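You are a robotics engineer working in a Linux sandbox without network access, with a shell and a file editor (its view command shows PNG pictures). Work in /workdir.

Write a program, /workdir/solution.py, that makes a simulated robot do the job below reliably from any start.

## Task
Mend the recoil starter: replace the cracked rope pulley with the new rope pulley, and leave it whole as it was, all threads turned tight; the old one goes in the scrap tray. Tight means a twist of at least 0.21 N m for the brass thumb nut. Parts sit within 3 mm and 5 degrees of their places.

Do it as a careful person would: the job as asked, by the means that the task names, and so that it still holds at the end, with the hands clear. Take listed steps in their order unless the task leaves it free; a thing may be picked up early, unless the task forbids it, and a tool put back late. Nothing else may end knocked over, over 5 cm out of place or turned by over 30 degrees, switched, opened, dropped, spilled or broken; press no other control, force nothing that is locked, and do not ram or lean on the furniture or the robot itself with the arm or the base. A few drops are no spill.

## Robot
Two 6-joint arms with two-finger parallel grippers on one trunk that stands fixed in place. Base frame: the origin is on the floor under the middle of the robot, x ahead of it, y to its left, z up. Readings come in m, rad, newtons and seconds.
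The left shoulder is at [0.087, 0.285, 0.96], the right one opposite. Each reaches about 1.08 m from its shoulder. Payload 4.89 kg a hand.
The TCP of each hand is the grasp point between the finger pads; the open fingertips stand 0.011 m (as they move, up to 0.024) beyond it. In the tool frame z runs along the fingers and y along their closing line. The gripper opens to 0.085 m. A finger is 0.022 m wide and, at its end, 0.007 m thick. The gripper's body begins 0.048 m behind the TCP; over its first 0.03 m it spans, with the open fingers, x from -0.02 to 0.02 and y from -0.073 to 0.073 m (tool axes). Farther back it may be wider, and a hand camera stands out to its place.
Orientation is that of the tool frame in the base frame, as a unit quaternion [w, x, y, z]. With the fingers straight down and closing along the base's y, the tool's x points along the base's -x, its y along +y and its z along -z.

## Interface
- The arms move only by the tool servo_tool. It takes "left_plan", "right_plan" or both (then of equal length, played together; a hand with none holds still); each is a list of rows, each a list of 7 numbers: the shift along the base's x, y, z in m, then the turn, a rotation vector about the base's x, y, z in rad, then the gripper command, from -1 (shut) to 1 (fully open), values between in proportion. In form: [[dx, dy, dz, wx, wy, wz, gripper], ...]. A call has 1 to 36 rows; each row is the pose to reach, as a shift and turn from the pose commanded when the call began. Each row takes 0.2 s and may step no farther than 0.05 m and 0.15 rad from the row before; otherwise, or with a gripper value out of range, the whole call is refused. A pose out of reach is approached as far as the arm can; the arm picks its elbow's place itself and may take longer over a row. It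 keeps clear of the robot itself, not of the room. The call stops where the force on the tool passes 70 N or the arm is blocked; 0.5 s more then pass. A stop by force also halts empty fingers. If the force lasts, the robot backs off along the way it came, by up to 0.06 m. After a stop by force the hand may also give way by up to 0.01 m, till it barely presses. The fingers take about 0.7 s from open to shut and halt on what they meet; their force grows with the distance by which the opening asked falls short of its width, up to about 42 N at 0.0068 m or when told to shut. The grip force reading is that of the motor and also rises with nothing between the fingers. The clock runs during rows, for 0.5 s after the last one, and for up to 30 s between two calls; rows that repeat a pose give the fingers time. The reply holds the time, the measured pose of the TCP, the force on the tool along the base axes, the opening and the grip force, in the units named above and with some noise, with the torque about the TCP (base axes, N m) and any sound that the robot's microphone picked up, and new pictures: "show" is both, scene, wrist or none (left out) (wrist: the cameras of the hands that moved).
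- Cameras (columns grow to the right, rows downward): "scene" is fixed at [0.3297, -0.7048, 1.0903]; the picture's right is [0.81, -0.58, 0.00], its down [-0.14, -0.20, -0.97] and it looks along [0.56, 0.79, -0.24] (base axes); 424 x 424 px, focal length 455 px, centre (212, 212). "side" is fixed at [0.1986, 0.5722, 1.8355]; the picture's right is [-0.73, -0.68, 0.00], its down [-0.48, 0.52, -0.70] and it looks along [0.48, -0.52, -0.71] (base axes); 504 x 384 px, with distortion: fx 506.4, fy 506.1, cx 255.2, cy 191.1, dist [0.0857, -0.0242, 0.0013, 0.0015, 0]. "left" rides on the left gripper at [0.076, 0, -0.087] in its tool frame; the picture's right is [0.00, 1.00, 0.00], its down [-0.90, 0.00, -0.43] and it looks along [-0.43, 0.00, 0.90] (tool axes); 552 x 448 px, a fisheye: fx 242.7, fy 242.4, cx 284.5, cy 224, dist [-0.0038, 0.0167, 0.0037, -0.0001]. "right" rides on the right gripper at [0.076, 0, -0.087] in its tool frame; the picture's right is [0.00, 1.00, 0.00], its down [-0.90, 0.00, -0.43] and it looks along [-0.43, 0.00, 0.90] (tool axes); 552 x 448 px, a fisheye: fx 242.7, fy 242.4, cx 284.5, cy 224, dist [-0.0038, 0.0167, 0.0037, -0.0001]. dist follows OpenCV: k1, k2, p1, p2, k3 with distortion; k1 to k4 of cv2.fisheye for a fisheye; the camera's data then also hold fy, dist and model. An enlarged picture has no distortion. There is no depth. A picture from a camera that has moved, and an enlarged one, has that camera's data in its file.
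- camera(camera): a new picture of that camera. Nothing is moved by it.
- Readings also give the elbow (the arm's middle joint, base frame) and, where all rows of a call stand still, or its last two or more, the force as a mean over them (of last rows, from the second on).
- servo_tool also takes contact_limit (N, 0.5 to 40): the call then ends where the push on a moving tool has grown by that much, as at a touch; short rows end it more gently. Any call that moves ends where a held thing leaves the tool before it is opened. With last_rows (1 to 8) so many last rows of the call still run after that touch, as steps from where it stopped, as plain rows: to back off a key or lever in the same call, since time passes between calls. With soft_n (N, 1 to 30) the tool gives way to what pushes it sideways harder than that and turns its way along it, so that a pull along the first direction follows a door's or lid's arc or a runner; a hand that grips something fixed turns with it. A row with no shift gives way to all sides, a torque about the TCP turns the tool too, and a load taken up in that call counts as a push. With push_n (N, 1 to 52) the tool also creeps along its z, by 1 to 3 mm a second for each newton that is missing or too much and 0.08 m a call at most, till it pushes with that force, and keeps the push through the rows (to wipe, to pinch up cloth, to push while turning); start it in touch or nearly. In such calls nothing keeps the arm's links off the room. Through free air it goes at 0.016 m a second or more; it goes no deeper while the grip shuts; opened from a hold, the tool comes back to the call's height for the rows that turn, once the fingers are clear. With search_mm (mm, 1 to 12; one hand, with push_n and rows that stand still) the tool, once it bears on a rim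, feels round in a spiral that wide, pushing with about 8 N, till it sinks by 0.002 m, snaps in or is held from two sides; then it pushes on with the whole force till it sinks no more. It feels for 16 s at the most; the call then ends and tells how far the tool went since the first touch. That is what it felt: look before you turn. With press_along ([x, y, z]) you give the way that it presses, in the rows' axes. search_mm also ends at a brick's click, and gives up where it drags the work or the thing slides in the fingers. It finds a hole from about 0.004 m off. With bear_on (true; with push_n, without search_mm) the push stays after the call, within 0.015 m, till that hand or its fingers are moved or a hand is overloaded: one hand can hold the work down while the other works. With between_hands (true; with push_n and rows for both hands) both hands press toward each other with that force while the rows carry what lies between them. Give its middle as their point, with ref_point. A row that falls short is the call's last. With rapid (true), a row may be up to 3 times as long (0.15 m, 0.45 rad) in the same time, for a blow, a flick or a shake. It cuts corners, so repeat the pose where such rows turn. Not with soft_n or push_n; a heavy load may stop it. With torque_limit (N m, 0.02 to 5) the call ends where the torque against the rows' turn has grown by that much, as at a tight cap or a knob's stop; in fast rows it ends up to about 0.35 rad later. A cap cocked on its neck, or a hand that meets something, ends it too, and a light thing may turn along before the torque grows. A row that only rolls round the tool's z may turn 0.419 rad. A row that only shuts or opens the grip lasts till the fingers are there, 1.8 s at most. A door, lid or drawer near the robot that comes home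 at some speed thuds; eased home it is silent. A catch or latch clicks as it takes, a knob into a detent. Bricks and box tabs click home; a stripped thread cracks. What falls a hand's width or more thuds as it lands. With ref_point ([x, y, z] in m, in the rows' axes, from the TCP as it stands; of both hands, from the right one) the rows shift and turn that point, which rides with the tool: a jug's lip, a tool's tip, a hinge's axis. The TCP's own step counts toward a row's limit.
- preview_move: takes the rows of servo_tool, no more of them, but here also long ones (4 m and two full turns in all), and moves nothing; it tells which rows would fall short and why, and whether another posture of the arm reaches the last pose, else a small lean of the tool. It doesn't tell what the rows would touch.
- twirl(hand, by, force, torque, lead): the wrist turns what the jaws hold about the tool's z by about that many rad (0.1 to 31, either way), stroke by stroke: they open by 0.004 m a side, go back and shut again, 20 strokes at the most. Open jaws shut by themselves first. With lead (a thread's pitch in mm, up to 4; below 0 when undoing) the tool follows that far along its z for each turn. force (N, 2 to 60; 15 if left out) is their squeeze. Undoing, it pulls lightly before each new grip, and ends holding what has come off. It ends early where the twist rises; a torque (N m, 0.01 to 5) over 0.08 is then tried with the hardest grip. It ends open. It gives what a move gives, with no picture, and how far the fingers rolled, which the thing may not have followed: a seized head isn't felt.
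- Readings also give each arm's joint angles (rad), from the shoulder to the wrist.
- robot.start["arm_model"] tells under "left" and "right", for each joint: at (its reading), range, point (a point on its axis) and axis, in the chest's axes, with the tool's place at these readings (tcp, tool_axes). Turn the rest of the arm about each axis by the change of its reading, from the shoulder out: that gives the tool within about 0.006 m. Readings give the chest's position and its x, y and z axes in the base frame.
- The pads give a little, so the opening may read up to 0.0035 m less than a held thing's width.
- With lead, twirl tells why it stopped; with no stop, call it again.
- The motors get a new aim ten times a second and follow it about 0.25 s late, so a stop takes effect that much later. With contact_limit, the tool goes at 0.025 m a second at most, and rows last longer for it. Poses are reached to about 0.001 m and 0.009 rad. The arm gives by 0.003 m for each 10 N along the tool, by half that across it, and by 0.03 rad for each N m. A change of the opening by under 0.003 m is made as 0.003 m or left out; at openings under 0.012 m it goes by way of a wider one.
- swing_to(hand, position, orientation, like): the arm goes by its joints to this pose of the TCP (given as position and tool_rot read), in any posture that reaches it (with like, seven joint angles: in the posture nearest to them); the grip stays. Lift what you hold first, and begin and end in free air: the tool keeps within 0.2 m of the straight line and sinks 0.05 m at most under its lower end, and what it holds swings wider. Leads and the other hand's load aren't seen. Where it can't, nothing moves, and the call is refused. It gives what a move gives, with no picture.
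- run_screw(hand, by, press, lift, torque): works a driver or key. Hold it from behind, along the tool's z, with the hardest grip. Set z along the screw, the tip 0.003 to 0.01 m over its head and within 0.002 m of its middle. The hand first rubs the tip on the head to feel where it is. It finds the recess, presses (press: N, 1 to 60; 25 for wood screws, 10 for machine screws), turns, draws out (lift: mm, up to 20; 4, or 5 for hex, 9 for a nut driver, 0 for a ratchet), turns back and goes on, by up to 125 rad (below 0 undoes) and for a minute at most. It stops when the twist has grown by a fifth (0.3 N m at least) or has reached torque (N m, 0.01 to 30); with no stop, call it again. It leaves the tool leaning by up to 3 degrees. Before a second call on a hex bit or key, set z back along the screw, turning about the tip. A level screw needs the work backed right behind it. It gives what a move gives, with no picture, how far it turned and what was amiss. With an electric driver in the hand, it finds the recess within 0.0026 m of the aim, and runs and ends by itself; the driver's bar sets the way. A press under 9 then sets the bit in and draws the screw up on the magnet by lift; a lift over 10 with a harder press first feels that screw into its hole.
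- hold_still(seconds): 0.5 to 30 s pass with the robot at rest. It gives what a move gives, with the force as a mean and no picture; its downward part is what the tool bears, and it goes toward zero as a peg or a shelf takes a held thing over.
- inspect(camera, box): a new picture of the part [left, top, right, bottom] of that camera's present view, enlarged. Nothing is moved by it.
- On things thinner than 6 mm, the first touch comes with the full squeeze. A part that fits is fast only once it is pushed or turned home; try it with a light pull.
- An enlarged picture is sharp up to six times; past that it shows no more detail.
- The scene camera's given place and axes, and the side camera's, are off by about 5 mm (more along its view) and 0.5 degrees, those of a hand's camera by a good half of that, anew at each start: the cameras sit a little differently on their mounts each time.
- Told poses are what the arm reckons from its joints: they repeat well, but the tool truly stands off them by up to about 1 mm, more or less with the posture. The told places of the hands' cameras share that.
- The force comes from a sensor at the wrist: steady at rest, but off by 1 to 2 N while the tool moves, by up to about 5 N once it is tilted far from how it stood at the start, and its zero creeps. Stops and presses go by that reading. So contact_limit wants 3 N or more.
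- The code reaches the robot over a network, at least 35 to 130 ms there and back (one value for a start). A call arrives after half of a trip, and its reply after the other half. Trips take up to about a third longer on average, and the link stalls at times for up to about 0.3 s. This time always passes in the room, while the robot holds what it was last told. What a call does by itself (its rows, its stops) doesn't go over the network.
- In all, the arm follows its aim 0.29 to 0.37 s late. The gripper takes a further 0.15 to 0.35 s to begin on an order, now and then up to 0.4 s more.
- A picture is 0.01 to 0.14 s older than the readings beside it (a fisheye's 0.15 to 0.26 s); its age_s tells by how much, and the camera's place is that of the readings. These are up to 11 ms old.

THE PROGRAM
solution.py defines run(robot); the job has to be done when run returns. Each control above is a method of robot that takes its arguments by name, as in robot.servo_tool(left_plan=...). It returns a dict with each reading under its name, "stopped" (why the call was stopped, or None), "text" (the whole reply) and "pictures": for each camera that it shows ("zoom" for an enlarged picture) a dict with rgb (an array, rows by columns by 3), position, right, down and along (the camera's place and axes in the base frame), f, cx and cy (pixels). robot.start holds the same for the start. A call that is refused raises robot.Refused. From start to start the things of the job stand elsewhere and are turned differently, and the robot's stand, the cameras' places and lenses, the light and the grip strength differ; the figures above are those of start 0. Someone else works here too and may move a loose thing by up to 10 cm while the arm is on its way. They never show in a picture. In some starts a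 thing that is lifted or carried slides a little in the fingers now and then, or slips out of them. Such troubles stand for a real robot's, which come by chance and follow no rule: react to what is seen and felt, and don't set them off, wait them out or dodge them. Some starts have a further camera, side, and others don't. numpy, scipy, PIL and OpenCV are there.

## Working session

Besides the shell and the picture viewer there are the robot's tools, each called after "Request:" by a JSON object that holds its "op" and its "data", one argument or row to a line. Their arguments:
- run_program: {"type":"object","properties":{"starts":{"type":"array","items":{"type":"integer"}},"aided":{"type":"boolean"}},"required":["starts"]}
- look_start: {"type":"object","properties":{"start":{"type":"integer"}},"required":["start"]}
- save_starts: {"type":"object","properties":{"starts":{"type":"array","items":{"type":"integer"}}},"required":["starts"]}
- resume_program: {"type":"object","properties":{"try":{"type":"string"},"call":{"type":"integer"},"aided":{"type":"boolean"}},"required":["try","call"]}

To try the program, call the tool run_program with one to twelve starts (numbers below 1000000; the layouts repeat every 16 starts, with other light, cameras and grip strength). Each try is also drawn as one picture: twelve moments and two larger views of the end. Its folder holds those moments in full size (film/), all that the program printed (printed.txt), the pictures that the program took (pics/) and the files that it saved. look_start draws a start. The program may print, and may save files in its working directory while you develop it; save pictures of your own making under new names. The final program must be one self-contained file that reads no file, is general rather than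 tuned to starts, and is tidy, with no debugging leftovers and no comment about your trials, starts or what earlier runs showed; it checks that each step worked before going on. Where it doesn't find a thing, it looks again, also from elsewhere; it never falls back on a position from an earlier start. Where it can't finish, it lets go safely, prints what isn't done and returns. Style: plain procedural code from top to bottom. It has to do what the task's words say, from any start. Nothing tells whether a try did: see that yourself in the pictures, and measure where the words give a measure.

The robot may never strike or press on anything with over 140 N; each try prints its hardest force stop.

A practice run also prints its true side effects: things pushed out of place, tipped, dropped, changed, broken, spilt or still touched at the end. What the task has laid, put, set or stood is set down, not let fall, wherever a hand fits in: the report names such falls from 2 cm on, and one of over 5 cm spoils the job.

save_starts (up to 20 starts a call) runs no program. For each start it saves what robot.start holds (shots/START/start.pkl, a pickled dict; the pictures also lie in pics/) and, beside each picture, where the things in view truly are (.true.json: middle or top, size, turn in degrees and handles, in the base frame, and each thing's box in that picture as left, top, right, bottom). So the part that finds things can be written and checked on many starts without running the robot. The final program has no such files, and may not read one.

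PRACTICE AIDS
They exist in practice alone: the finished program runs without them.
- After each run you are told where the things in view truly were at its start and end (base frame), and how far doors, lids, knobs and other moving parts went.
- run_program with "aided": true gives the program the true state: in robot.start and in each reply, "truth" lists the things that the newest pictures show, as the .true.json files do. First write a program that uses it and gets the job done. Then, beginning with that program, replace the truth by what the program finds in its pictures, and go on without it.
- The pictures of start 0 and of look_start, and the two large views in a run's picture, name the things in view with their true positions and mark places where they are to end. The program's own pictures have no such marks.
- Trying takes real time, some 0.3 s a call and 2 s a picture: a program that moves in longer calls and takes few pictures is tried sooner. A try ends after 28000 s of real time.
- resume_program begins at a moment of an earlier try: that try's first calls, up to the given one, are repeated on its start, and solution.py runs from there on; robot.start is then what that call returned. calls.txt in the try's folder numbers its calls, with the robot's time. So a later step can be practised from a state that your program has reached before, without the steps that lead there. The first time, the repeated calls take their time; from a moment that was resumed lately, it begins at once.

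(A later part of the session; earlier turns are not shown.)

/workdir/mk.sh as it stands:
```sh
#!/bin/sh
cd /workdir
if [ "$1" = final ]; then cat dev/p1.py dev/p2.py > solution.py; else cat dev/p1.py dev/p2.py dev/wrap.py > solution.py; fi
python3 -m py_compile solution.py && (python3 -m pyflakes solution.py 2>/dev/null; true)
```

```bash
cd /workdir && head -c 29000 dev/p2.py
```

```text
# ---------------------------------------------------------------- moving

TOUCH = 3.0            # N
WRIST_RANGE = 2.88     # rad to either side; a full stroke is then eleven flats of the nut
UPRIGHT_REACH = 0.905  # from the arm's first axis, with the fingers straight down
MOST_LEAN = 0.55
HOVER = 0.06


def make_hand(robot, name):
    arm = robot.start["arm_model"][name]
    hand = SimpleNamespace(robot=robot, name=name, command=1.0, grip=None, held=None, hold=None,
                           shoulder=np.add(arm["point"][0], robot.start["chest position"])[:2],
                           wrist_sense=np.sign(arm["axis"][-1][2]),
                           correction=np.eye(4), calibrated=False)
    view = make_view(hand, read(hand, robot.start)["pictures"][name])
    hand.lens, hand.mount, hand.aim = view.lens, inv(hand.pose) @ view.camera, hand.pose
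    return hand


def read(hand, reply):
    w, x, y, z = reply[hand.name + "_tool_rot"]
    hand.pose = frame(reply[hand.name + "_position"], Rotation.from_quat([x, y, z, w]).as_rotvec())
    hand.width = reply[hand.name + "_grip_width"]
    hand.twist = reply[hand.name + "_ft_torque"][2]
    hand.wrist = reply[hand.name + "_joint angles"][-1] * hand.wrist_sense
    return reply


def look(hand, centre, radius):
    """A picture from the hand's camera, enlarged to show this far round a point."""
    camera = hand.pose @ hand.mount @ hand.correction
    half = hand.lens["f"] * radius / norm(centre - camera[:3, 3])
    if half > 170:
        return make_view(hand, hand.robot.camera(camera=hand.name)["pictures"][hand.name])
    size = np.array(hand.lens["rgb"].shape[1::-1])
    middle = np.clip(project(hand.lens, camera, centre), half, size - half)
    box = [int(v) for v in (*(middle - half), *(middle + half))]
    return make_view(hand, hand.robot.inspect(camera=hand.name, box=box)["pictures"]["zoom"])


def look_at(hand, thing, spread):
    middle = apply(thing.pose, np.array([0, 0, min(thing.shape.height, 0.04) / 2]))
    return look(hand, middle, thing.shape.radius + spread)


def spot_check(hand, thing, spread):
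    """Look for a thing close to where it should be. Returns its pose or None."""
    return locate(look_at(hand, thing, spread), thing.shape, thing.pose, spread)


def step_between(start, goal):
    return np.concatenate([goal[:3, 3] - start[:3, 3], turn_of(goal @ inv(start))])


def stepped(pose, step):
    return frame(pose[:3, 3] + step[:3], turn_of(frame(turn=step[3:]) @ pose))


def servo(hand, rows, **limits):
    """Play the rows and tell whether something stopped them.

    Rows count from the commanded pose, round which the arm lands with some scatter;
    hand.aim is a running estimate of that pose."""
    plan = [[*map(float, row), hand.command] for row in rows]
    reply = read(hand, hand.robot.servo_tool(**{hand.name + "_plan": plan}, **limits))
    if np.any(rows):
        hand.aim = stepped(hand.aim, rows[-1])
        miss = step_between(hand.aim, hand.pose)
        lost = reply["stopped"] or norm(miss[:3]) > 3 * MM or norm(miss[3:]) > 2 * DEG
        hand.aim = hand.pose if lost else stepped(hand.aim, miss / 3)
    thing = hand.held
    if thing:
        thing.pose = hand.pose @ hand.hold
        if hand.width < hand.grip.width - 4.5 * MM:
            hand.held, thing.lost = None, True
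            raise Trouble("it slipped out of the fingers")
    return bool(reply["stopped"])


def set_fingers(hand, width):
    hand.command = float(np.clip(width / 0.0425 - 1, -1, 1))
    servo(hand, np.zeros((2, 6)))


def roll(hand, angle, rise=0.0, **limits):
    """Turn the wrist, anticlockwise as seen from above."""
    count = int(abs(angle) / 0.41) + 1
    whole = np.array([0, 0, rise, *(-angle * hand.aim[:3, 2])])
    return servo(hand, [whole * k / count for k in range(1, count + 1)], **limits)


def move(hand, goal, step=0.035, floor=lambda position: 0):
    """Go straight to the goal, but nowhere lower than floor(position)."""
    turn = wrap(hand.wrist + yaw_of(goal) - yaw_of(hand.pose)) - hand.wrist
    if abs(turn) > 1.3:
        roll(hand, turn)
    start, whole = hand.aim[:3, 3], step_between(hand.aim, goal)
    count = min(int(max(norm(whole[:3]) / step, norm(whole[3:]) / 0.14)) + 1, 34)
    rows = [whole * min(k / count, 1) for k in range(1, count + 3)]
    for row in rows:
        row[2] = max(row[2], floor(start + row[:3]) - start[2])
    stopped = servo(hand, rows)
    miss = step_between(hand.pose, goal)
    if stopped or norm(miss[:3]) > 6 * MM or norm(miss[3:]) > 3 * DEG:
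        raise Trouble(f"the {hand.name} hand cannot get there")


def rise(hand, height, **limits):
    """Go straight up, as far as the arm reaches."""
    count = int(height / 0.025) + 1
    return servo(hand, [[0, 0, height * min(k / count, 1), 0, 0, 0] for k in range(1, count + 3)], **limits)


def sink(hand, goal, step, push=TOUCH):
    """Go down to the goal or to the first touch. Returns the height left over the goal."""
    whole = step_between(hand.aim, goal)
    turning = int(norm(whole[3:]) / 0.14) + 1
    count = int(np.clip(abs(whole[2]) / step + 1, turning, 34))
    rows = [whole * np.minimum(k / np.array([turning, turning, count] + [turning] * 3), 1)
            for k in range(1, count + 3)]
    servo(hand, rows, contact_limit=push)
    return hand.pose[2, 3] - goal[2, 3]


def travel(hand, goal):
    """Go to the goal, gaining height first."""
    if apart(hand.pose, goal) > 5 * MM and goal[2, 3] > hand.pose[2, 3] + 3 * MM:
        rise(hand, min(goal[2, 3] - hand.pose[2, 3], 0.08))
    move(hand, goal)


def tool_pose(position, yaw, lean=0.0):
    """Fingers down, leaning toward yaw, with the camera behind them."""
    return upright(position, yaw) @ frame(turn=(0, np.pi - lean, 0))


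def bearing(hand, pose):
    x, y = pose[:2, 3] - hand.shoulder
    return np.arctan2(y, x)


def lean_for(hand, pose):
    """How far the fingers must lean outward to reach that far."""
    return max(norm(pose[:2, 3] - hand.shoulder) - UPRIGHT_REACH, 0) / 0.21


def withdraw(hand):
    rest = tool_pose((hand.shoulder[0] + 0.45, hand.shoulder[1], 1.05), 0)
    if apart(hand.pose, rest) > 0.02:
        travel(hand, rest)


# ---------------------------------------------------------------- finding

SEARCH_PLACES = (0, 0), (0, 0.15), (0, -0.15), (-0.12, 0), (0.08, 0.1), (0.08, -0.1), (0, 0.3), (0, -0.3)
FARTHEST = 1.06        # x up to which the hands reach


def make_thing(name, shapes, position=(0, 0, 0), seat=None):
    """shapes: the ways in which it may lie, the upright one first."""
    return SimpleNamespace(name=name, shapes=shapes, shape=shapes[0], pose=frame(position),
                           seat=seat, mounted=seat is not None, lost=False)


def overlook(hand, position, radius):
    """A picture from high over a place, or from as near to that as the arm gets."""
    out = position[:2] - (0.08, 0) - hand.shoulder
    over = hand.shoulder + out * min(1, 0.82 / norm(out))
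    travel(hand, tool_pose((*over, position[2] + 0.25), 0, 0.2))
    return look(hand, position, radius)


def above(hand, thing):
    lean = min(lean_for(hand, thing.pose), MOST_LEAN)
    return tool_pose(thing.pose[:3, 3] + (0, 0, 0.145), bearing(hand, thing.pose) if lean else 0, lean)


def could_rest(job, thing, pose):
    """Whether the thing can lie there, as the drawings on the leaflet cannot."""
    height = pose[2, 3] - job.starter.pose[2, 3]
    most = 0.1 if apart(pose, job.starter.pose) < 0.07 + thing.shape.radius else 0.025
    return tilt_of(pose) < 30 * DEG and (-0.025 < height < most or thing.shape is STARTER)


def recognise(job, view, thing, guesses):
    """Take the likeliest of all ways in which the thing may lie near these guesses (pose, spread).
    Returns its score."""
    for twin in job.pawls:
        if thing in job.pawls and twin is not thing:
            pixels = project(view.lens, view.camera, apply(twin.pose, twin.shape.edges[:, :3]))
            cv2.fillConvexPoly(view.image, cv2.convexHull(pixels.astype(np.int32)), 0)
    best = 0.0
    for shape in thing.shapes:
        for guess, spread in guesses:
            pose = locate(view, shape, guess, spread)
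            if pose is not None and could_rest(job, thing, pose) and score(view, shape, pose) > best:
                best, thing.shape, thing.pose = score(view, shape, pose), shape, pose
    return best


def search(job, hand, thing, spread):
    """Look widely for a thing, from one place after another, and check it from close by."""
    start = frame((*thing.pose[:2, 3], job.starter.pose[2, 3]))
    for place in SEARCH_PLACES:
        guess = frame((*place, 0)) @ start
        view = overlook(hand, guess[:3, 3], spread + 0.03)
        guess[0, 3] = min(guess[0, 3], FARTHEST - spread)
        guesses = [(guess, spread)]
        if thing.shape is STARTER:
            guesses += [(raised(guess, level), spread) for level in (0.025, -0.025, 0.05, -0.05)]
        elif thing in job.parts:
            guesses += [(raised(job.starter.pose, level), 0.06) for level in (0.03, 0.055, 0.08)]
        if recognise(job, view, thing, guesses):
            travel(hand, above(hand, thing))
            if recognise(job, look_at(hand, thing, 0.03), thing, [(levelled(thing.pose), 0.03)]) > SURE_SCORE:
                return
    thing.pose = start
    raise Trouble(f"the {thing.name} is nowhere to be seen")


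def find(job, hand, thing, hover):
    """Bring the hand to hover(), which follows the thing's pose, and measure the thing from there."""
    for _ in range(4):
        travel(hand, hover())
        pose = spot_check(hand, thing, 0.02)
        if pose is None:
            search(job, hand, thing, 0.16)
            continue
        thing.pose = pose
        if apart(hand.pose, hover()) < 0.015:
            return
    raise Trouble(f"the {thing.name} cannot be made out from close by")


def find_from_above(job, hand, thing):
    find(job, hand, thing, lambda: above(hand, thing))


def confirm(hand, thing, spread):
    """Measure a thing again from where the hand is."""
    pose = spot_check(hand, thing, spread)
    if pose is None:
        raise Trouble(f"the {thing.name} is not where it should be")
    thing.pose = pose


def calibrate(job, hand, thing, hover, opening, height):
    """Learn how the camera sits on the hand: from views of a thing at three turns of the wrist,
    and from its level, felt at this height over its foot with the fingers at this opening."""
    find(job, hand, thing, lambda: raised(hover(), 0.01))
    start, pairings = hand.pose, []
    for turn in (1.4, -1.4, 0):
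        move(hand, start @ frame(turn=(0, 0, turn)))
        view = look(hand, thing.pose[:3, 3] + (0, 0, height / 2), thing.shape.radius * 0.5 + 0.04)
        pose = locate(view, thing.shape, thing.pose, 0.02)
        if pose is None:
            raise Trouble(f"lost sight of the {thing.name}")
        pairings.append(match(view, thing.shape, fit(view, thing.shape, pose, FREE, (3, 2)), 2))
    camera_leeway = np.array([3 * MM, 3 * MM, 6 * MM] + [0.3 * DEG] * 3)
    leeway = FREE * [1, 1, 0, 1, 1, 1]
    thing.pose, _ = solve(pairings, thing.pose, leeway, 20, camera_leeway)

    set_fingers(hand, opening)
    tips = np.array([(x, 0, finger_reach(opening)) for x in (-0.011, 0.011)])
    goal = hover()
    goal = raised(goal, thing.pose[2, 3] + height - apply(goal, tips)[:, 2].min())
    move(hand, raised(goal, 0.02))
    if not 2 * MM < sink(hand, raised(goal, -0.018), 1.5 * MM) < 0.034:
        raise Trouble(f"the {thing.name} is not where the fingers feel for it")
    thing.pose[2, 3] = apply(hand.pose, tips)[:, 2].min() - height
    rise(hand, 0.025)
    pose, correction = solve(pairings, thing.pose, leeway, 2, camera_leeway)
    for view, *_ in pairings:
        view.camera = view.camera @ correction
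        if score(view, thing.shape, pose) < LEAST_SCORE:
            raise Trouble(f"the views of the {thing.name} disagree")
    thing.pose = levelled(pose)
    hand.correction, hand.calibrated = hand.correction @ correction, True


def map_bench(job):
    """Note for each point of the bench how far the bare green top reaches round it."""
    step = 4 * MM
    x, y = np.meshgrid(np.arange(-0.36, 0.2, step), np.arange(-0.65, 0.45, step))
    job.grid = job.starter.pose[:3, 3] + np.dstack([x, y, np.full_like(x, -BOARD_THICKNESS)])
    bare = np.zeros(x.shape, bool)
    for hand, side in ((job.right, -0.35), (job.left, 0)):
        view = overlook(hand, job.starter.pose[:3, 3] + (-0.03, side, 0), 1.0)
        red, green, blue = cv2.split(cv2.GaussianBlur(colours(view, job.grid), (0, 0), 0.7))
        tint = np.dstack([(green - other) / (green + other + 10) for other in (red, blue)])
        seen = in_sight(view, job.grid) & (green > 25) & (abs(y - side) < 0.38)
        greenness = tint.min(axis=2)
        bench = np.median(tint[seen & (greenness > np.percentile(greenness[seen], 70))], axis=0)
        bare |= seen & (tint > bench - (0.06, 0.035)).all(axis=2)
    bare = np.pad(cv2.medianBlur(bare.astype(np.uint8), 5), 1)
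    job.room = cv2.distanceTransform(bare, cv2.DIST_L2, cv2.DIST_MASK_PRECISE)[1:-1, 1:-1] * step


def free_spot(job, thing, hands, near, wanted):
    """A spot for the thing that is bare this far round, near a point and in easy reach of these hands."""
    room = job.room
    for other in job.parts + [job.tray, job.starter] + job.obstacles:
        if other is not thing:
            distance = norm(job.grid[..., :2] - other.pose[:2, 3], axis=2)
            room = np.minimum(room, distance - other.shape.radius)
    for hand in hands:
        room = room * (norm(job.grid[..., :2] - hand.shoulder, axis=2) < UPRIGHT_REACH - 0.02)
    merit = 30 * np.minimum(room, wanted) - norm(job.grid[..., :2] - near, axis=2)
    best = np.unravel_index(merit.argmax(), merit.shape)
    if room[best] < 0.7 * wanted:
        raise Trouble("there is no free spot on the bench")
    return job.grid[best]


# ---------------------------------------------------------------- handling

def grip_pose(hand, thing, grip, lean):
    """The tool's pose in this grip. A thing that lies is held near the fingers' lower edge."""
    shape, outward = thing.shape, bearing(hand, thing.pose)
    if shape.period > np.pi:
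        yaw = yaw_of(thing.pose) + grip.turn
        if abs(wrap(yaw - outward)) > 2.7:
            yaw += np.pi
    elif lean:
        yaw = outward + grip.turn
    else:
        yaw = wrap(grip.turn + (yaw_of(thing.pose) if shape.period else 0), np.pi)
    pads = thing.pose[:3, 3] + (0, 0, shape.tips + 4 * MM + 0.011 * np.sin(lean))
    pose = tool_pose(pads, outward, lean) @ upright((0, 0, 4 * MM - finger_reach(grip.width)), outward - yaw)
    if shape.tipping and not lean:
        pose = pose @ frame((5 * MM, 0, 0))
    if tilt_of(thing.pose) > 6 * DEG:
        pose = thing.pose @ inv(levelled(thing.pose)) @ pose
    return pose


def reach_for(job, hand, thing, least_lean=0.0):
    """Bring the open fingers round a thing, trying one grip after another till they find room,
    and see that it is still between them."""
    def goal():
        shape = thing.shape
        hand.grip = shape.grips[choice % len(shape.grips)]
        lean = max(lean_for(hand, thing.pose), least_lean, *shape.tipping[:choice == 0])
        if lean > MOST_LEAN:
            raise Trouble(f"it is too far for the {hand.name} hand")
        return grip_pose(hand, thing, hand.grip, lean)

    def hover():
        return raised(goal(), HOVER)

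    if thing.lost:
        search(job, hand, thing, 0.16)
    for choice in range(4):
        if not hand.calibrated:
            calibrate(job, hand, thing, hover, thing.shape.grips[0].opening, 15 * MM)
        find(job, hand, thing, hover)
        set_fingers(hand, hand.grip.opening)
        move(hand, raised(goal(), 0.045))
        short = sink(hand, goal(), 5 * MM)
        if short < 4 * MM:
            break
        rise(hand, HOVER - short)
    else:
        raise Trouble("the fingers find no room round it")
    pose = spot_check(hand, thing, 8 * MM)
    if pose is None or apart(pose, thing.pose) > (hand.grip.opening - hand.grip.width) / 3:
        raise Trouble("it is no longer between the fingers")
    level = hand.pose[2, 3] + (2 * MM if short > 1.5 * MM else -short)
    thing.pose = pose
    move(hand, raised(goal(), level - goal()[2, 3]))


def close_on(hand, thing, squeeze=8 * MM):
    set_fingers(hand, hand.grip.width - squeeze)
    if abs(hand.width - hand.grip.width) > 3 * MM:
        set_fingers(hand, hand.grip.opening)
        raise Trouble("the fingers did not close on it properly")
    hand.held, hand.hold, thing.lost = thing, inv(hand.pose) @ thing.pose, False


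def check_hold(hand):
    """Measure how the held thing sits in the fingers."""
    confirm(hand, hand.held, 8 * MM)
    hand.hold = inv(hand.pose) @ hand.held.pose


def safe_level(job, thing, position):
    """The lowest level at which a carried thing clears all that stands round this position."""
    level = job.starter.pose[2, 3] + 0.018
    for other in job.parts + [job.tray, job.starter]:
        if other is not thing:
            distance = norm(position[:2] - other.pose[:2, 3]) - thing.shape.radius - 0.025
            for radius, height in other.shape.bulk:
                level = max(level, other.pose[2, 3] + height + 8 * MM - max(distance - radius, 0))
    return level


def carry(job, hand, pose):
    """Lift the held thing and bring it over this pose, keeping it just clear of what is below."""
    thing, goal = hand.held, pose @ inv(hand.hold)
    thing.mounted = False
    drop = hand.pose[2, 3] - thing.pose[2, 3] + thing.shape.radius * np.sin(tilt_of(thing.pose))

    def floor(position):
        return safe_level(job, thing, position) + drop

    height = floor(hand.pose[:3, 3]) - hand.pose[2, 3]
    if height > 2 * MM and rise(hand, height, contact_limit=2 * TOUCH):
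        raise Trouble("it is caught on something")
    move(hand, raised(goal, floor(goal[:3, 3]) - goal[2, 3]), 0.015, floor)


def carrying_pose(hand, position, yaw=0.0):
    """The held thing's pose at this position, level and turned so that the tool has this yaw or,
    where the tool leans, so that it leans outward."""
    tool = upright(position) @ inv(hand.hold)
    if tool[2, 2] > -0.998:
        return upright(position, bearing(hand, frame(position)) - np.arctan2(tool[1, 2], tool[0, 2]))
    return upright(position, yaw - yaw_of(tool))


def lower_onto(hand, pose, slack):
    """Lower the held thing till it stands at this pose; tell whether it does."""
    for _ in range(2):
        check_hold(hand)
        goal = pose @ inv(hand.hold)
        sink(hand, raised(goal, slack + 4 * MM), 5 * MM)
        if abs(sink(hand, raised(goal, -slack - 2 * MM), 2 * MM) - slack - 2 * MM) < slack:
            return True
    return False


def release(hand, level):
    """Let go, back off and see that the thing stands at this level as it was set."""
    thing, hand.held = hand.held, None
    set_fingers(hand, hand.grip.opening)
    rise(hand, HOVER)
    thing.pose = upright((*thing.pose[:2, 3], level), yaw_of(thing.pose))
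    confirm(hand, thing, 0.015)


def beside_starter(job):
    return job.starter.pose[:2, 3] + (-0.04, 0.15)


def park(job, hand, hands=()):
    """Set the held thing on the bench, on the hand's side or where all these hands reach it.
    A thing that lies is set aslant, where the wrist can come at it from every side."""
    thing = hand.held
    near = beside_starter(job) if hand is job.left and not hands else thing.pose[:2, 3] * (1, 0.5)
    place = free_spot(job, thing, hands or [hand], near, max(thing.shape.radius + 8 * MM, 0.055))
    spot = carrying_pose(hand, place, np.pi / 4 if thing.shape.tipping else 0)
    carry(job, hand, spot)
    if not lower_onto(hand, spot, 4 * MM):
        job.obstacles.append(make_thing("obstacle", [NUT], place))
        raise Trouble("the spot on the bench is not free")
    release(hand, place[2])


def tip_over(job, hand):
    """Turn the held thing past its balance on the bench, so that it settles on its next face.
    Tells whether its hold is fit for that."""
    thing, shape = hand.held, hand.held.shape
    if not shape.tipping or hand.grip is not shape.grips[0]:
        return False
    goal = tool_pose((0, 0, 0), np.pi / 2, -shape.tipping[1])
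    up = (goal @ hand.hold)[2, :3]
    if up[2] > np.cos(sum(shape.tipping) - 0.12) or (shape.period and up[1] > -0.8):
        return False
    place = free_spot(job, thing, [hand], beside_starter(job), 0.075)
    carry(job, hand, carrying_pose(hand, place, np.pi / 2))
    check_hold(hand)
    points = apply(goal @ hand.hold, shape.edges[:, :3])
    goal[:3, 3] = place - (*points[:, :2].mean(axis=0), points[:, 2].min())
    travel(hand, raised(goal, 0.04))
    sink(hand, raised(goal, 8 * MM), 5 * MM)
    sink(hand, raised(goal, -6 * MM), 2 * MM)
    hand.held, thing.lost = None, True
    set_fingers(hand, hand.grip.opening)
    move(hand, tool_pose(place + (0, 0, 0.12), np.pi / 2))
    return True


def take(job, hand, thing, least_lean=0.0):
    """Take the thing upright and by its usual width, first setting it right on the bench if need be."""
    for _ in range(8):
        reach_for(job, hand, thing, least_lean)
        if thing.shape is NUT and (thing.mounted or apart(thing.pose, job.starter.pose) < 5 * MM):
            unscrew(hand, thing)
        else:
            close_on(hand, thing)
        if thing.shape is thing.shapes[0] and hand.grip.width == thing.shape.grips[0].width:
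            return
        if not tip_over(job, hand):
            park(job, hand)
    raise Trouble("it cannot be stood upright")


def hand_over(job, thing, giver, taker):
    map_bench(job)
    withdraw(taker)
    take(job, giver, thing)
    park(job, giver, [giver, taker])
    withdraw(giver)


def fetch(job, thing, seat):
    """Take the thing and carry it over its seat, given in the housing's frame. Returns the seat."""
    hand, period = job.left, thing.shapes[0].period

    def seat_pose():
        pose = job.starter.pose @ seat
        turn = yaw_of(thing.pose) - yaw_of(hand.pose) - yaw_of(pose)
        return pose @ upright((0, 0, 0), turn - wrap(turn, period) if period else turn)

    if not thing.lost:
        find_from_above(job, hand, job.starter)
    take(job, hand, thing)
    carry(job, hand, seat_pose())
    confirm(hand, job.starter, 8 * MM)
    return seat_pose()


def slide_on(hand, seat, depth):
    """Slide the held thing down its pin, whose top is depth over the seat, feeling round for it."""
    for x, y in ((0, 0), (0, 0), (1, 0), (-1, 0), (0, 1), (0, -1), (2, 0), (-2, 0)):
        check_hold(hand)
        if tilt_of(hand.held.pose) > 8 * DEG:
            raise Trouble("it has turned in the fingers")
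        goal = seat @ inv(hand.hold) @ frame((0.8 * MM * x, 0.8 * MM * y, 0))
        entry = raised(goal, depth + 3 * MM)
        if hand.pose[2, 3] > entry[2, 3] + 5 * MM:
            move(hand, raised(goal, hand.pose[2, 3] - goal[2, 3]))
            sink(hand, entry, 5 * MM)
        move(hand, entry)
        if sink(hand, raised(goal, -3 * MM), 2 * MM, 5.0) < 4.5 * MM:
            return
        rise(hand, max(entry[2, 3] - hand.pose[2, 3], 2 * MM))
    raise Trouble("it does not go onto its pin")


def check_seated(thing, seat):
    off = inv(seat) @ thing.pose
    turned = abs(wrap(yaw_of(off), thing.shape.period)) if thing.shape.period else 0
    if norm(off[:3, 3]) > 2 * MM or max(tilt_of(off), turned) > 3.5 * DEG:
        raise Trouble("it does not sit on its seat")


# ---------------------------------------------------------------- the nut

PITCH = 1.25 * MM
STROKE = 2 * WRIST_RANGE
TIGHT = 0.33           # N m aimed at
TIGHT_ENOUGH = 0.25


def regrip_nut(hand, nut, stud, wrist, squeeze):
    """Let go of the nut on the stud, turn the wrist back to this angle and take the nut again.
    Returns the twist that the sensor read while the fingers were free."""
    nut.pose = upright((*stud[:2, 3], nut.pose[2, 3]))
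    if hand.held:
        hand.held = None
        set_fingers(hand, 0.038)
    roll(hand, wrist - hand.wrist)
    position = grip_pose(hand, nut, hand.grip, 0)[:3, 3]
    move(hand, tool_pose(position, yaw_of(hand.pose)))
    zero = hand.twist
    close_on(hand, nut, squeeze)
    return zero


def holds_fast(hand):
    """Pull lightly to feel whether the held nut is on its thread."""
    start = hand.pose[2, 3]
    servo(hand, [[0, 0, min(k, 4) * MM, 0, 0, 0] for k in range(1, 7)], contact_limit=TOUCH + 1)
    return hand.pose[2, 3] - start < 2 * MM


def unscrew(hand, nut):
    stud, nut.mounted = nut.pose, True
    for _ in range(12):
        regrip_nut(hand, nut, stud, -WRIST_RANGE, 8 * MM)
        roll(hand, STROKE, PITCH * STROKE / (2 * np.pi) + 0.7 * MM)
        if not holds_fast(hand):
            nut.mounted = False
            return
    raise Trouble("it does not come off")


def run_down(hand):
    """One stroke down the thread; tells whether the nut has met its seat."""
    angle = -WRIST_RANGE - hand.wrist
    return roll(hand, angle, PITCH * angle / (2 * np.pi), torque_limit=0.1)


def start_thread(job, hand, nut):
    seat = fetch(job, nut, frame((0, 0, STUD_TOP)))
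    check_hold(hand)
    middle = apply(hand.hold, np.array([0, 0, NUT.height / 2]))
    if norm(middle[:2]) > 1.5 * MM or tilt_of(nut.pose) > 2.5 * DEG:
        raise Trouble("it sits askew in the fingers")
    roll(hand, WRIST_RANGE - hand.wrist)
    goal = upright(seat[:3, 3], yaw_of(nut.pose)) @ inv(hand.hold)
    move(hand, raised(goal, 4 * MM))
    sink(hand, raised(goal, -4 * MM), 2 * MM)
    servo(hand, [[0, 0, -MM, 0, 0, 0]] * 2)
    run_down(hand)
    if not holds_fast(hand):
        raise Trouble("the thread did not catch")
    nut.mounted = True


def tighten(hand, nut, stud):
    """Turn the seated nut in small steps till the twist is enough."""
    for _ in range(3):
        zero = regrip_nut(hand, nut, stud, hand.wrist + (60 if hand.wrist < 0 else -60) * DEG, 1.0)
        most = 0.0
        for _ in range(25):
            servo(hand, [[0, 0, 0, 0, 0, -0.03]] * 3)
            most = max(most, hand.twist - zero)
            if most > TIGHT:
                break
        if most > TIGHT_ENOUGH:
            return
    raise Trouble("it does not get tight")


# ---------------------------------------------------------------- the steps of the job

def survey(job):
    """Find the starter, measure it and the left camera, and find the tray and the new pulley."""
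    left, starter = job.left, job.starter
    if not left.calibrated:
        search(job, left, starter, 0.3)
        calibrate(job, left, starter, lambda: tool_pose(starter.pose[:3, 3] + (0, 0, 0.13), 0), 0, STARTER.height)
        starter.shapes, starter.shape = [HOUSING], HOUSING
        starter.pose = upright(starter.pose[:3, 3], wrap(yaw_of(starter.pose), np.pi))
    map_bench(job)
    withdraw(left)
    for thing in (job.tray, job.new):
        search(job, job.right, thing, 0.3)
    withdraw(job.right)


def find_mounted(job, thing):
    """Measure the starter, and with it the parts that have not been taken off yet."""
    if thing.mounted:
        find_from_above(job, job.left, job.starter)
        for part in job.parts:
            if part.mounted:
                part.pose = job.starter.pose @ part.seat


def take_off(job, thing):
    find_mounted(job, thing)
    take(job, job.left, thing)
    park(job, job.left)


def scrap_old_pulley(job):
    old, tray, hand, other = job.old, job.tray, job.left, job.right
    find_mounted(job, old)
    if lean_for(hand, tray.pose) > max(0.35, lean_for(other, tray.pose)):
        hand, other = other, hand
    if lean_for(hand, old.pose) > 0.35 or (hand is job.right and apart(old.pose, job.starter.pose) < 0.1):
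        hand_over(job, old, other, hand)
    withdraw(other)
    if not old.lost:
        find_from_above(job, hand, tray)
    take(job, hand, old, lean_for(hand, tray.pose))
    carry(job, hand, carrying_pose(hand, tray.pose[:3, 3]))
    confirm(hand, tray, 0.012)
    floor = carrying_pose(hand, tray.pose[:3, 3] + (0, 0, TRAY_FLOOR))
    if not lower_onto(hand, floor, 5 * MM):
        raise Trouble("it does not reach the tray's floor")
    release(hand, floor[2, 3])
    confirm(hand, tray, 0.012)
    if apart(tray.pose, old.pose) > 0.025:
        raise Trouble("it is not in the tray")


def fit_new_pulley(job):
    hand, new = job.left, job.new
    if lean_for(hand, new.pose) > 0:
        hand_over(job, new, job.right, hand)
    withdraw(job.right)
    seat = fetch(job, new, PULLEY_SEAT)
    slide_on(hand, seat, PLATE_SEAT[2, 3] - PULLEY_SEAT[2, 3])
    release(hand, seat[2, 3])
    check_seated(new, seat)


def fit_pawl(job, pawl):
    hand, new = job.left, job.new
    fetch(job, pawl, pawl.seat)
    new.pose = job.starter.pose @ PULLEY_SEAT
    confirm(hand, new, 5 * MM)
    seat = new.pose @ inv(PULLEY_SEAT) @ pawl.seat
    slide_on(hand, seat, 9 * MM)
    release(hand, seat[2, 3])
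    check_seated(pawl,
```

```bash
cd /workdir && tail -c +29001 dev/p2.py
```

```text
 seat)


def fit_plate(job):
    hand = job.left
    seat = fetch(job, job.plate, PLATE_SEAT)
    slide_on(hand, seat, STUD_TOP - PLATE_SEAT[2, 3])
    release(hand, seat[2, 3])
    check_seated(job.plate, seat)


def fit_nut(job):
    hand, nut = job.left, job.nut
    if nut.mounted:
        find_from_above(job, hand, job.starter)
        reach_for(job, hand, nut)
    else:
        start_thread(job, hand, nut)
    seat = job.starter.pose @ NUT_SEAT
    for _ in range(12):
        regrip_nut(hand, nut, seat, WRIST_RANGE, 5.5 * MM)
        if run_down(hand) and nut.pose[2, 3] < seat[2, 3] + 1.5 * MM:
            break
    else:
        raise Trouble("it does not run down to its seat")
    tighten(hand, nut, seat)
    release(hand, seat[2, 3])
    check_seated(nut, seat)


def free_hand(job, hand):
    """Set down whatever the hand holds and get the hand up."""
    for _ in range(2):
        if hand.held and not hand.held.mounted:
            attempt(job, "set it down", park, hand)
    if hand.held and not hand.held.mounted:
        sink(hand, raised(hand.pose, -0.15), 5 * MM)
        hand.held.lost = True
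    hand.held = None
    if hand.pose[2, 3] < job.starter.pose[2, 3] + 0.125:
        set_fingers(hand, max(hand.width + 0.012, 0.04))
        rise(hand, job.starter.pose[2, 3] + 0.13 - hand.pose[2, 3])


def attempt(job, name, step, *arguments):
    """Do a step and tell whether it went well."""
    try:
        step(job, *arguments)
        return True
    except (Trouble, job.robot.Refused) as trouble:
        print(f"Trying to {name}: {trouble}.")
        return False


def persist(job, name, step, *arguments):
    """Do a step, beginning it again after any trouble. Tells whether it got done."""
    for _ in range(8):
        if attempt(job, name, step, *arguments):
            return True
        for hand in (job.left, job.right):
            attempt(job, f"free the {hand.name} hand", free_hand, hand)
    return False


def make_job(robot):
    job = SimpleNamespace(robot=robot, left=make_hand(robot, "left"), right=make_hand(robot, "right"),
                          obstacles=[])
    ahead = np.array([0.85, 0, 0.75])
    job.starter = make_thing("starter", [STARTER], ahead + (0, 0.2, 0))
    job.tray = make_thing("scrap tray", [TRAY], ahead + (0, -0.1, 0))
    job.new = make_thing("new pulley", [NEW_PULLEY], ahead + (0, -0.15, 0))
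    job.old = make_thing("cracked pulley", [OLD_PULLEY], seat=PULLEY_SEAT)
    job.nut = make_thing("thumb nut", [NUT, NUT_ON_SIDE, NUT_UPSIDE_DOWN], seat=NUT_SEAT)
    job.plate = make_thing("friction plate", [PLATE, PLATE_UPSIDE_DOWN], seat=PLATE_SEAT)
    job.pawls = [make_thing(f"{name} pawl", [PAWL, PAWL_ON_SIDE, PAWL_UPSIDE_DOWN], seat=PULLEY_SEAT @ seat)
                 for name, seat in zip(("near", "far"), PAWL_SEATS)]
    job.parts = [job.new, job.old, job.nut, job.plate, *job.pawls]
    return job


def run(robot):
    job = make_job(robot)
    steps = [("find the parts", survey),
             *[(f"take off the {part.name}", take_off, part) for part in (job.nut, job.plate, *job.pawls)],
             ("lay the cracked pulley in the tray", scrap_old_pulley),
             ("fit the new pulley", fit_new_pulley),
             *[(f"fit the {pawl.name}", fit_pawl, pawl) for pawl in job.pawls],
             ("fit the friction plate", fit_plate),
             ("fit and tighten the thumb nut", fit_nut)]
    while steps and persist(job, *steps[0]):
        steps.pop(0)
    for hand in (job.left, job.right):
        persist(job, "withdraw", lambda job: withdraw(hand))
    print("Not done: " + "; ".join(step[0] for step in steps) if steps else "The starter is mended.")
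```

```bash
cd /workdir && ./mk.sh final && cat tools/sum.sh tools/lg.sh tools/vv.py tools/v.py tools/ed.py; grep -n "INJECTED\|TROUBLE persist\|> persist\|> tip_over" runs/023_start*/log.txt | cut -c1-170
```

```text
#!/bin/sh
# summary of a run: troubles, sounds, weak or missing fits
for d in runs/$1_start*; do echo "== $d $(tail -1 $d/log.txt | cut -c1-11)"; grep "TROUBLE\|sound\|heard\|-> None\|Error" $d/log.txt | awk '{k=$1" "$3} k!=l {print} {l=k}' | sed 's/  */ /g' | cut -c1-${2:-170} | head -${3:-12}; done
#!/bin/sh
# lg.sh RUN START FROM TO
awk -v a=$3 -v b=$4 '$1>=a && $1<=b' runs/$1_start$2/log.txt | sed 's/stopped in row/STOP/; s/(\(left\|right\) hand): the force on the tool changed.*//; s/{.contact_limit.: /CL/; s/  */ /g; s/y-0.0/y0/g; s/, /,/g' | cut -c1-${5:-175}
import sys; sys.path[:0]=['dev','tools']
from v import *
ims=[]
for a in sys.argv[2:]:
    s,ns=a.split(':'); D=load('runs/%s_start%s'%(sys.argv[1],s))
    for n in map(int,ns.split(',')):
        for d in [d for d in D if d.n==n][:1]:
            v=mkview(d); sh=getattr(p1,d.shape); sc=500/v.image.shape[1]
            im=draw(v,sh,d.pose if d.pose is not None else d.guess,sc,col=(0,255,0) if d.pose is not None else (0,0,255))
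            cv2.putText(im,'s%s %d %s'%(s,d.n,d.shape),(5,18),0,0.55,(255,255,0),1); ims.append(im)
sheet(ims,min(len(ims),3),500,'/tmp/v.png')
import sys; sys.path[:0]=['dev','tools']
from t import *
import p1
def load(path):
    out=[]
    for d in pickle.load(open(path+'/views.pkl','rb')):
        d=SimpleNamespace(**d); out.append(d)
    return out
def mkview(d):
    rgb=cv2.imdecode(d.png,1); lens=dict(d.lens,rgb=rgb)
    image=cv2.GaussianBlur(np.ascontiguousarray(rgb,np.float32),(0,0),0.9)
    return SimpleNamespace(lens=lens,camera=d.camera,image=image,field=edge_field(image),tool=d.tool,width=d.width,held=d.held and (getattr(p1,d.held[0]),d.held[1]))
def sheet(ims,cols,size,path):
    ims=[cv2.resize(i,(size,int(size*i.shape[0]/i.shape[1])),interpolation=cv2.INTER_AREA) for i in ims]
    ims=[np.pad(i,((0,max(size-i.shape[0],0)),(0,0),(0,0)))[:size] for i in ims]
    while len(ims)%cols: ims.append(np.zeros_like(ims[0]))
    cv2.imwrite(path,np.vstack([np.hstack(ims[i:i+cols]) for i in range(0,len(ims),cols)]))
def tp(t): return None if not t else '(%.0f %.0f %.0f y%.0f t%.0f)'%(t['centre'][0]*1000,t['centre'][1]*1000,t['foot_top_z'][0]*1000,t['yaw'],t['tilt'])
if __name__=='__main__':
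    D=load(sys.argv[1]); ns=set(map(int,sys.argv[2].split(','))); ims=[]
    for d in D:
        if d.n in ns:
            v=mkview(d); sh=getattr(p1,d.shape); s=500/v.image.shape[1]
            im=draw(v,sh,d.pose if d.pose is not None else d.guess,s,col=(0,255,0) if d.pose is not None else (0,0,255))
            cv2.putText(im,'%d %s'%(d.n,d.shape),(5,18),0,0.55,(255,255,0),1); ims.append(im)
            print(d.n,d.shape,v.image.shape,show(d.pose),tp(d.truth))
    sheet(ims,min(len(ims),3),500,'/tmp/v.png')
class Ed:
    def __init__(s,path): s.p=path; s.t=open(path).read()
    def rep(s,x,y):
        assert s.t.count(x)==1,(s.t.count(x),x)
        s.t=s.t.replace(x,y); return s
    def between(s,a,b,new):
        i=s.t.index(a); j=s.t.index(b,i); s.t=s.t[:i]+new+s.t[j:]; return s
    def done(s): open(s.p,'w').write(s.t)
runs/023_start16/log.txt:1:  0    0.0 > persist  find the parts 
runs/023_start16/log.txt:42: 37   63.4 > persist  take off the thumb nut  thumb nut
runs/023_start16/log.txt:106: 89  174.8    !! INJECTED DROP thumb nut row 6 of 15
runs/023_start16/log.txt:151:122  233.3 > persist  take off the friction plate  friction plate
runs/023_start16/log.txt:169:134  251.4    !! INJECTED DROP friction plate row 7 of 17
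runs/023_start16/log.txt:206:159  295.3 > persist  take off the near pawl  near pawl
runs/023_start16/log.txt:224:171  315.3    !! INJECTED DROP near pawl row 4 of 15
runs/023_start16/log.txt:525:419  738.5 > persist  withdraw 
runs/023_start16/log.txt:529:422  745.9 > persist  withdraw 
runs/023_start21/log.txt:1:  0    0.0 > persist  find the parts 
runs/023_start21/log.txt:42: 37   64.4 > persist  take off the thumb nut  thumb nut
runs/023_start21/log.txt:106: 89  178.1    !! INJECTED DROP thumb nut row 3 of 15
runs/023_start21/log.txt:177:134  251.8 > persist  take off the friction plate  friction plate
runs/023_start21/log.txt:194:145  267.4    !! INJECTED DROP friction plate row 2 of 4
runs/023_start21/log.txt:231:170  309.6 > persist  take off the near pawl  near pawl
runs/023_start21/log.txt:249:182  329.7    !! INJECTED DROP near pawl row 6 of 15
runs/023_start21/log.txt:306:231  456.9   > tip_over  left
runs/023_start21/log.txt:354:256  504.6   > tip_over  left
runs/023_start21/log.txt:427:310  611.9   > tip_over  left
runs/023_start21/log.txt:460:330  640.9   > tip_over  left
runs/023_start21/log.txt:493:350  671.1   > tip_over  left
runs/023_start21/log.txt:526:370  700.9   > tip_over  left
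runs/023_start21/log.txt:548:382  719.1 > persist  withdraw 
runs/023_start21/log.txt:551:384  723.9 > persist  withdraw 
runs/023_start25/log.txt:1:  0    0.0 > persist  find the parts 
runs/023_start25/log.txt:42: 37   63.8 > persist  take off the thumb nut  thumb nut
runs/023_start25/log.txt:106: 89  175.8    !! INJECTED DROP thumb nut row 5 of 15
runs/023_start25/log.txt:151:122  235.2 > persist  take off the friction plate  friction plate
runs/023_start25/log.txt:168:133  250.7    !! INJECTED DROP friction plate row 2 of 4
runs/023_start25/log.txt:205:158  293.1 > persist  take off the near pawl  near pawl
runs/023_start25/log.txt:223:170  313.4    !! INJECTED DROP near pawl row 6 of 16
runs/023_start25/log.txt:524:418  741.2 > persist  withdraw 
runs/023_start25/log.txt:528:421  748.6 > persist  withdraw 
runs/023_start28/log.txt:1:  0    0.0 > persist  find the parts 
runs/023_start28/log.txt:42: 37   62.4 > persist  take off the thumb nut  thumb nut
runs/023_start28/log.txt:106: 89  173.5    !! INJECTED DROP thumb nut row 7 of 15
runs/023_start28/log.txt:151:122  232.0 > persist  take off the friction plate  friction plate
runs/023_start28/log.txt:168:133  247.5    !! INJECTED DROP friction plate row 2 of 4
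runs/023_start28/log.txt:205:158  289.4 > persist  take off the near pawl  near pawl
runs/023_start28/log.txt:223:170  309.3    !! INJECTED DROP near pawl row 1 of 15
runs/023_start28/log.txt:256:195  355.9   > tip_over  left
runs/023_start28/log.txt:368:261  455.1 > persist  withdraw 
runs/023_start28/log.txt:372:264  462.4 > persist  withdraw 
```

Request:
{"op": "run_program", "data": {
  "starts": [101,102,103,104]
}}

```text
start 101: the program ran to its end; ended at 662 s after 374 calls; force stops 0; side effects: none; picture: runs/024_start101/film.png
truly, at the start (base frame, m): new rope pulley middle [0.959, -0.152, 0.766], turned -162.0 degrees; pawl middle [0.914, 0.226, 0.802], turned 28.0 degrees; pawl middle [0.896, 0.254, 0.802], turned -152.0 degrees; friction plate middle [0.905, 0.24, 0.816], turned -90.0 degrees; brass thumb nut middle [0.905, 0.24, 0.83], turned -90.0 degrees; cracked rope pulley middle [0.905, 0.24, 0.786], turned -90.0 degrees; scrap top [0.848, 0.048, 0.75], turned -12.0 degrees; scrap tray middle [0.848, 0.048, 0.759], turned -12.0 degrees
truly, at the end (base frame, m): new rope pulley middle [0.905, 0.239, 0.786], turned -90.0 degrees; pawl middle [0.915, 0.225, 0.802], turned 28.0 degrees; pawl middle [0.896, 0.253, 0.802], turned -152.0 degrees; friction plate middle [0.905, 0.24, 0.816], turned -90.0 degrees; brass thumb nut middle [0.905, 0.239, 0.83], turned 36.0 degrees; cracked rope pulley middle [0.849, 0.047, 0.77], turned -90.0 degrees; scrap top [0.848, 0.047, 0.75], turned -12.0 degrees
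The starter is mended.

start 102: the program ran to its end; ended at 743 s after 408 calls; force stops 0; side effects: none; picture: runs/024_start102/film.png
truly, at the start (base frame, m): new rope pulley middle [0.81, -0.191, 0.766], turned 165.0 degrees; pawl middle [0.914, 0.226, 0.802], turned 28.0 degrees; pawl middle [0.896, 0.254, 0.802], turned -152.0 degrees; friction plate middle [0.905, 0.24, 0.816], turned -90.0 degrees; brass thumb nut middle [0.905, 0.24, 0.83], turned -90.0 degrees; cracked rope pulley middle [0.905, 0.24, 0.786], turned -90.0 degrees; scrap top [0.865, 0.031, 0.75], turned -179.0 degrees
truly, at the end (base frame, m): new rope pulley middle [0.906, 0.24, 0.786], turned 91.0 degrees; pawl middle [0.865, 0.35, 0.747], turned 87.0 degrees; pawl middle [0.896, 0.253, 0.802], turned -152.0 degrees; friction plate middle [0.933, 0.406, 0.747], turned -90.0 degrees; brass thumb nut middle [0.865, 0.407, 0.747], turned -106.0 degrees; cracked rope pulley middle [0.865, 0.03, 0.77], turned -90.0 degrees; scrap top [0.865, 0.03, 0.75], turned -179.0 degrees
Trying to lay the cracked pulley in the tray: it slipped out of the fingers.
Trying to fit the far pawl: it slipped out of the fingers.
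Trying to fit the far pawl: the fingers did not close on it properly.
Trying to fit the far pawl: the fingers did not close on it properly.
Trying to fit the far pawl: the fingers did not close on it properly.
Trying to fit the far pawl: the fingers did not close on it properly.
Trying to fit the far pawl: the fingers did not close on it properly.
Trying to fit the far pawl: the fingers did not close on it properly.
Trying to fit the far pawl: the fingers did not close on it properly.
Not done: fit the far pawl; fit the friction plate; fit and tighten the thumb nut

start 103: the program ran to its end; ended at 753 s after 400 calls; force stops 0; side effects: none; picture: runs/024_start103/film.png
truly, at the start (base frame, m): new rope pulley middle [0.924, -0.274, 0.766], turned 18.0 degrees; pawl middle [0.864, 0.176, 0.802], turned 28.0 degrees; pawl middle [0.846, 0.204, 0.802], turned -152.0 degrees; friction plate middle [0.855, 0.19, 0.816], turned -90.0 degrees; brass thumb nut middle [0.855, 0.19, 0.83], turned -90.0 degrees; cracked rope pulley middle [0.855, 0.19, 0.786], turned -90.0 degrees; scrap top [0.942, -0.035, 0.75], turned -90.0 degrees; starter board middle [0.855, -0.01, 0.743], turned -90.0 degrees
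truly, at the end (base frame, m): new rope pulley middle [0.856, 0.189, 0.786], turned 91.0 degrees; pawl middle [0.866, 0.175, 0.802], turned 29.0 degrees; pawl middle [0.847, 0.203, 0.802], turned -152.0 degrees; friction plate middle [0.856, 0.19, 0.816], turned -90.0 degrees; brass thumb nut middle [0.856, 0.189, 0.83], turned 34.0 degrees; cracked rope pulley middle [0.944, -0.036, 0.77], turned -106.0 degrees; scrap top [0.942, -0.036, 0.75], turned -90.0 degrees
The starter is mended.

start 104: the program ran to its end; ended at 679 s after 379 calls; force stops 0; side effects: none; picture: runs/024_start104/film.png
truly, at the start (base frame, m): new rope pulley middle [0.784, -0.172, 0.766], turned 136.0 degrees; pawl middle [0.846, 0.254, 0.802], turned -152.0 degrees; friction plate middle [0.855, 0.24, 0.816], turned -90.0 degrees; brass thumb nut middle [0.855, 0.24, 0.83], turned -90.0 degrees; cracked rope pulley middle [0.855, 0.24, 0.786], turned -90.0 degrees; scrap top [0.779, 0.031, 0.75], turned -147.0 degrees; starter housing middle [0.855, 0.24, 0.789], turned -90.0 degrees; scrap tray middle [0.779, 0.031, 0.759], turned -147.0 degrees
truly, at the end (base frame, m): new rope pulley middle [0.856, 0.241, 0.786], turned 90.0 degrees; pawl middle [0.865, 0.227, 0.802], turned 29.0 degrees; pawl middle [0.846, 0.255, 0.802], turned -152.0 degrees; friction plate middle [0.856, 0.241, 0.816], turned -84.0 degrees; brass thumb nut middle [0.855, 0.241, 0.83], turned -20.0 degrees; cracked rope pulley middle [0.779, 0.03, 0.77], turned -90.0 degrees; scrap top [0.779, 0.031, 0.75], turned -147.0 degrees
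The starter is mended.
```

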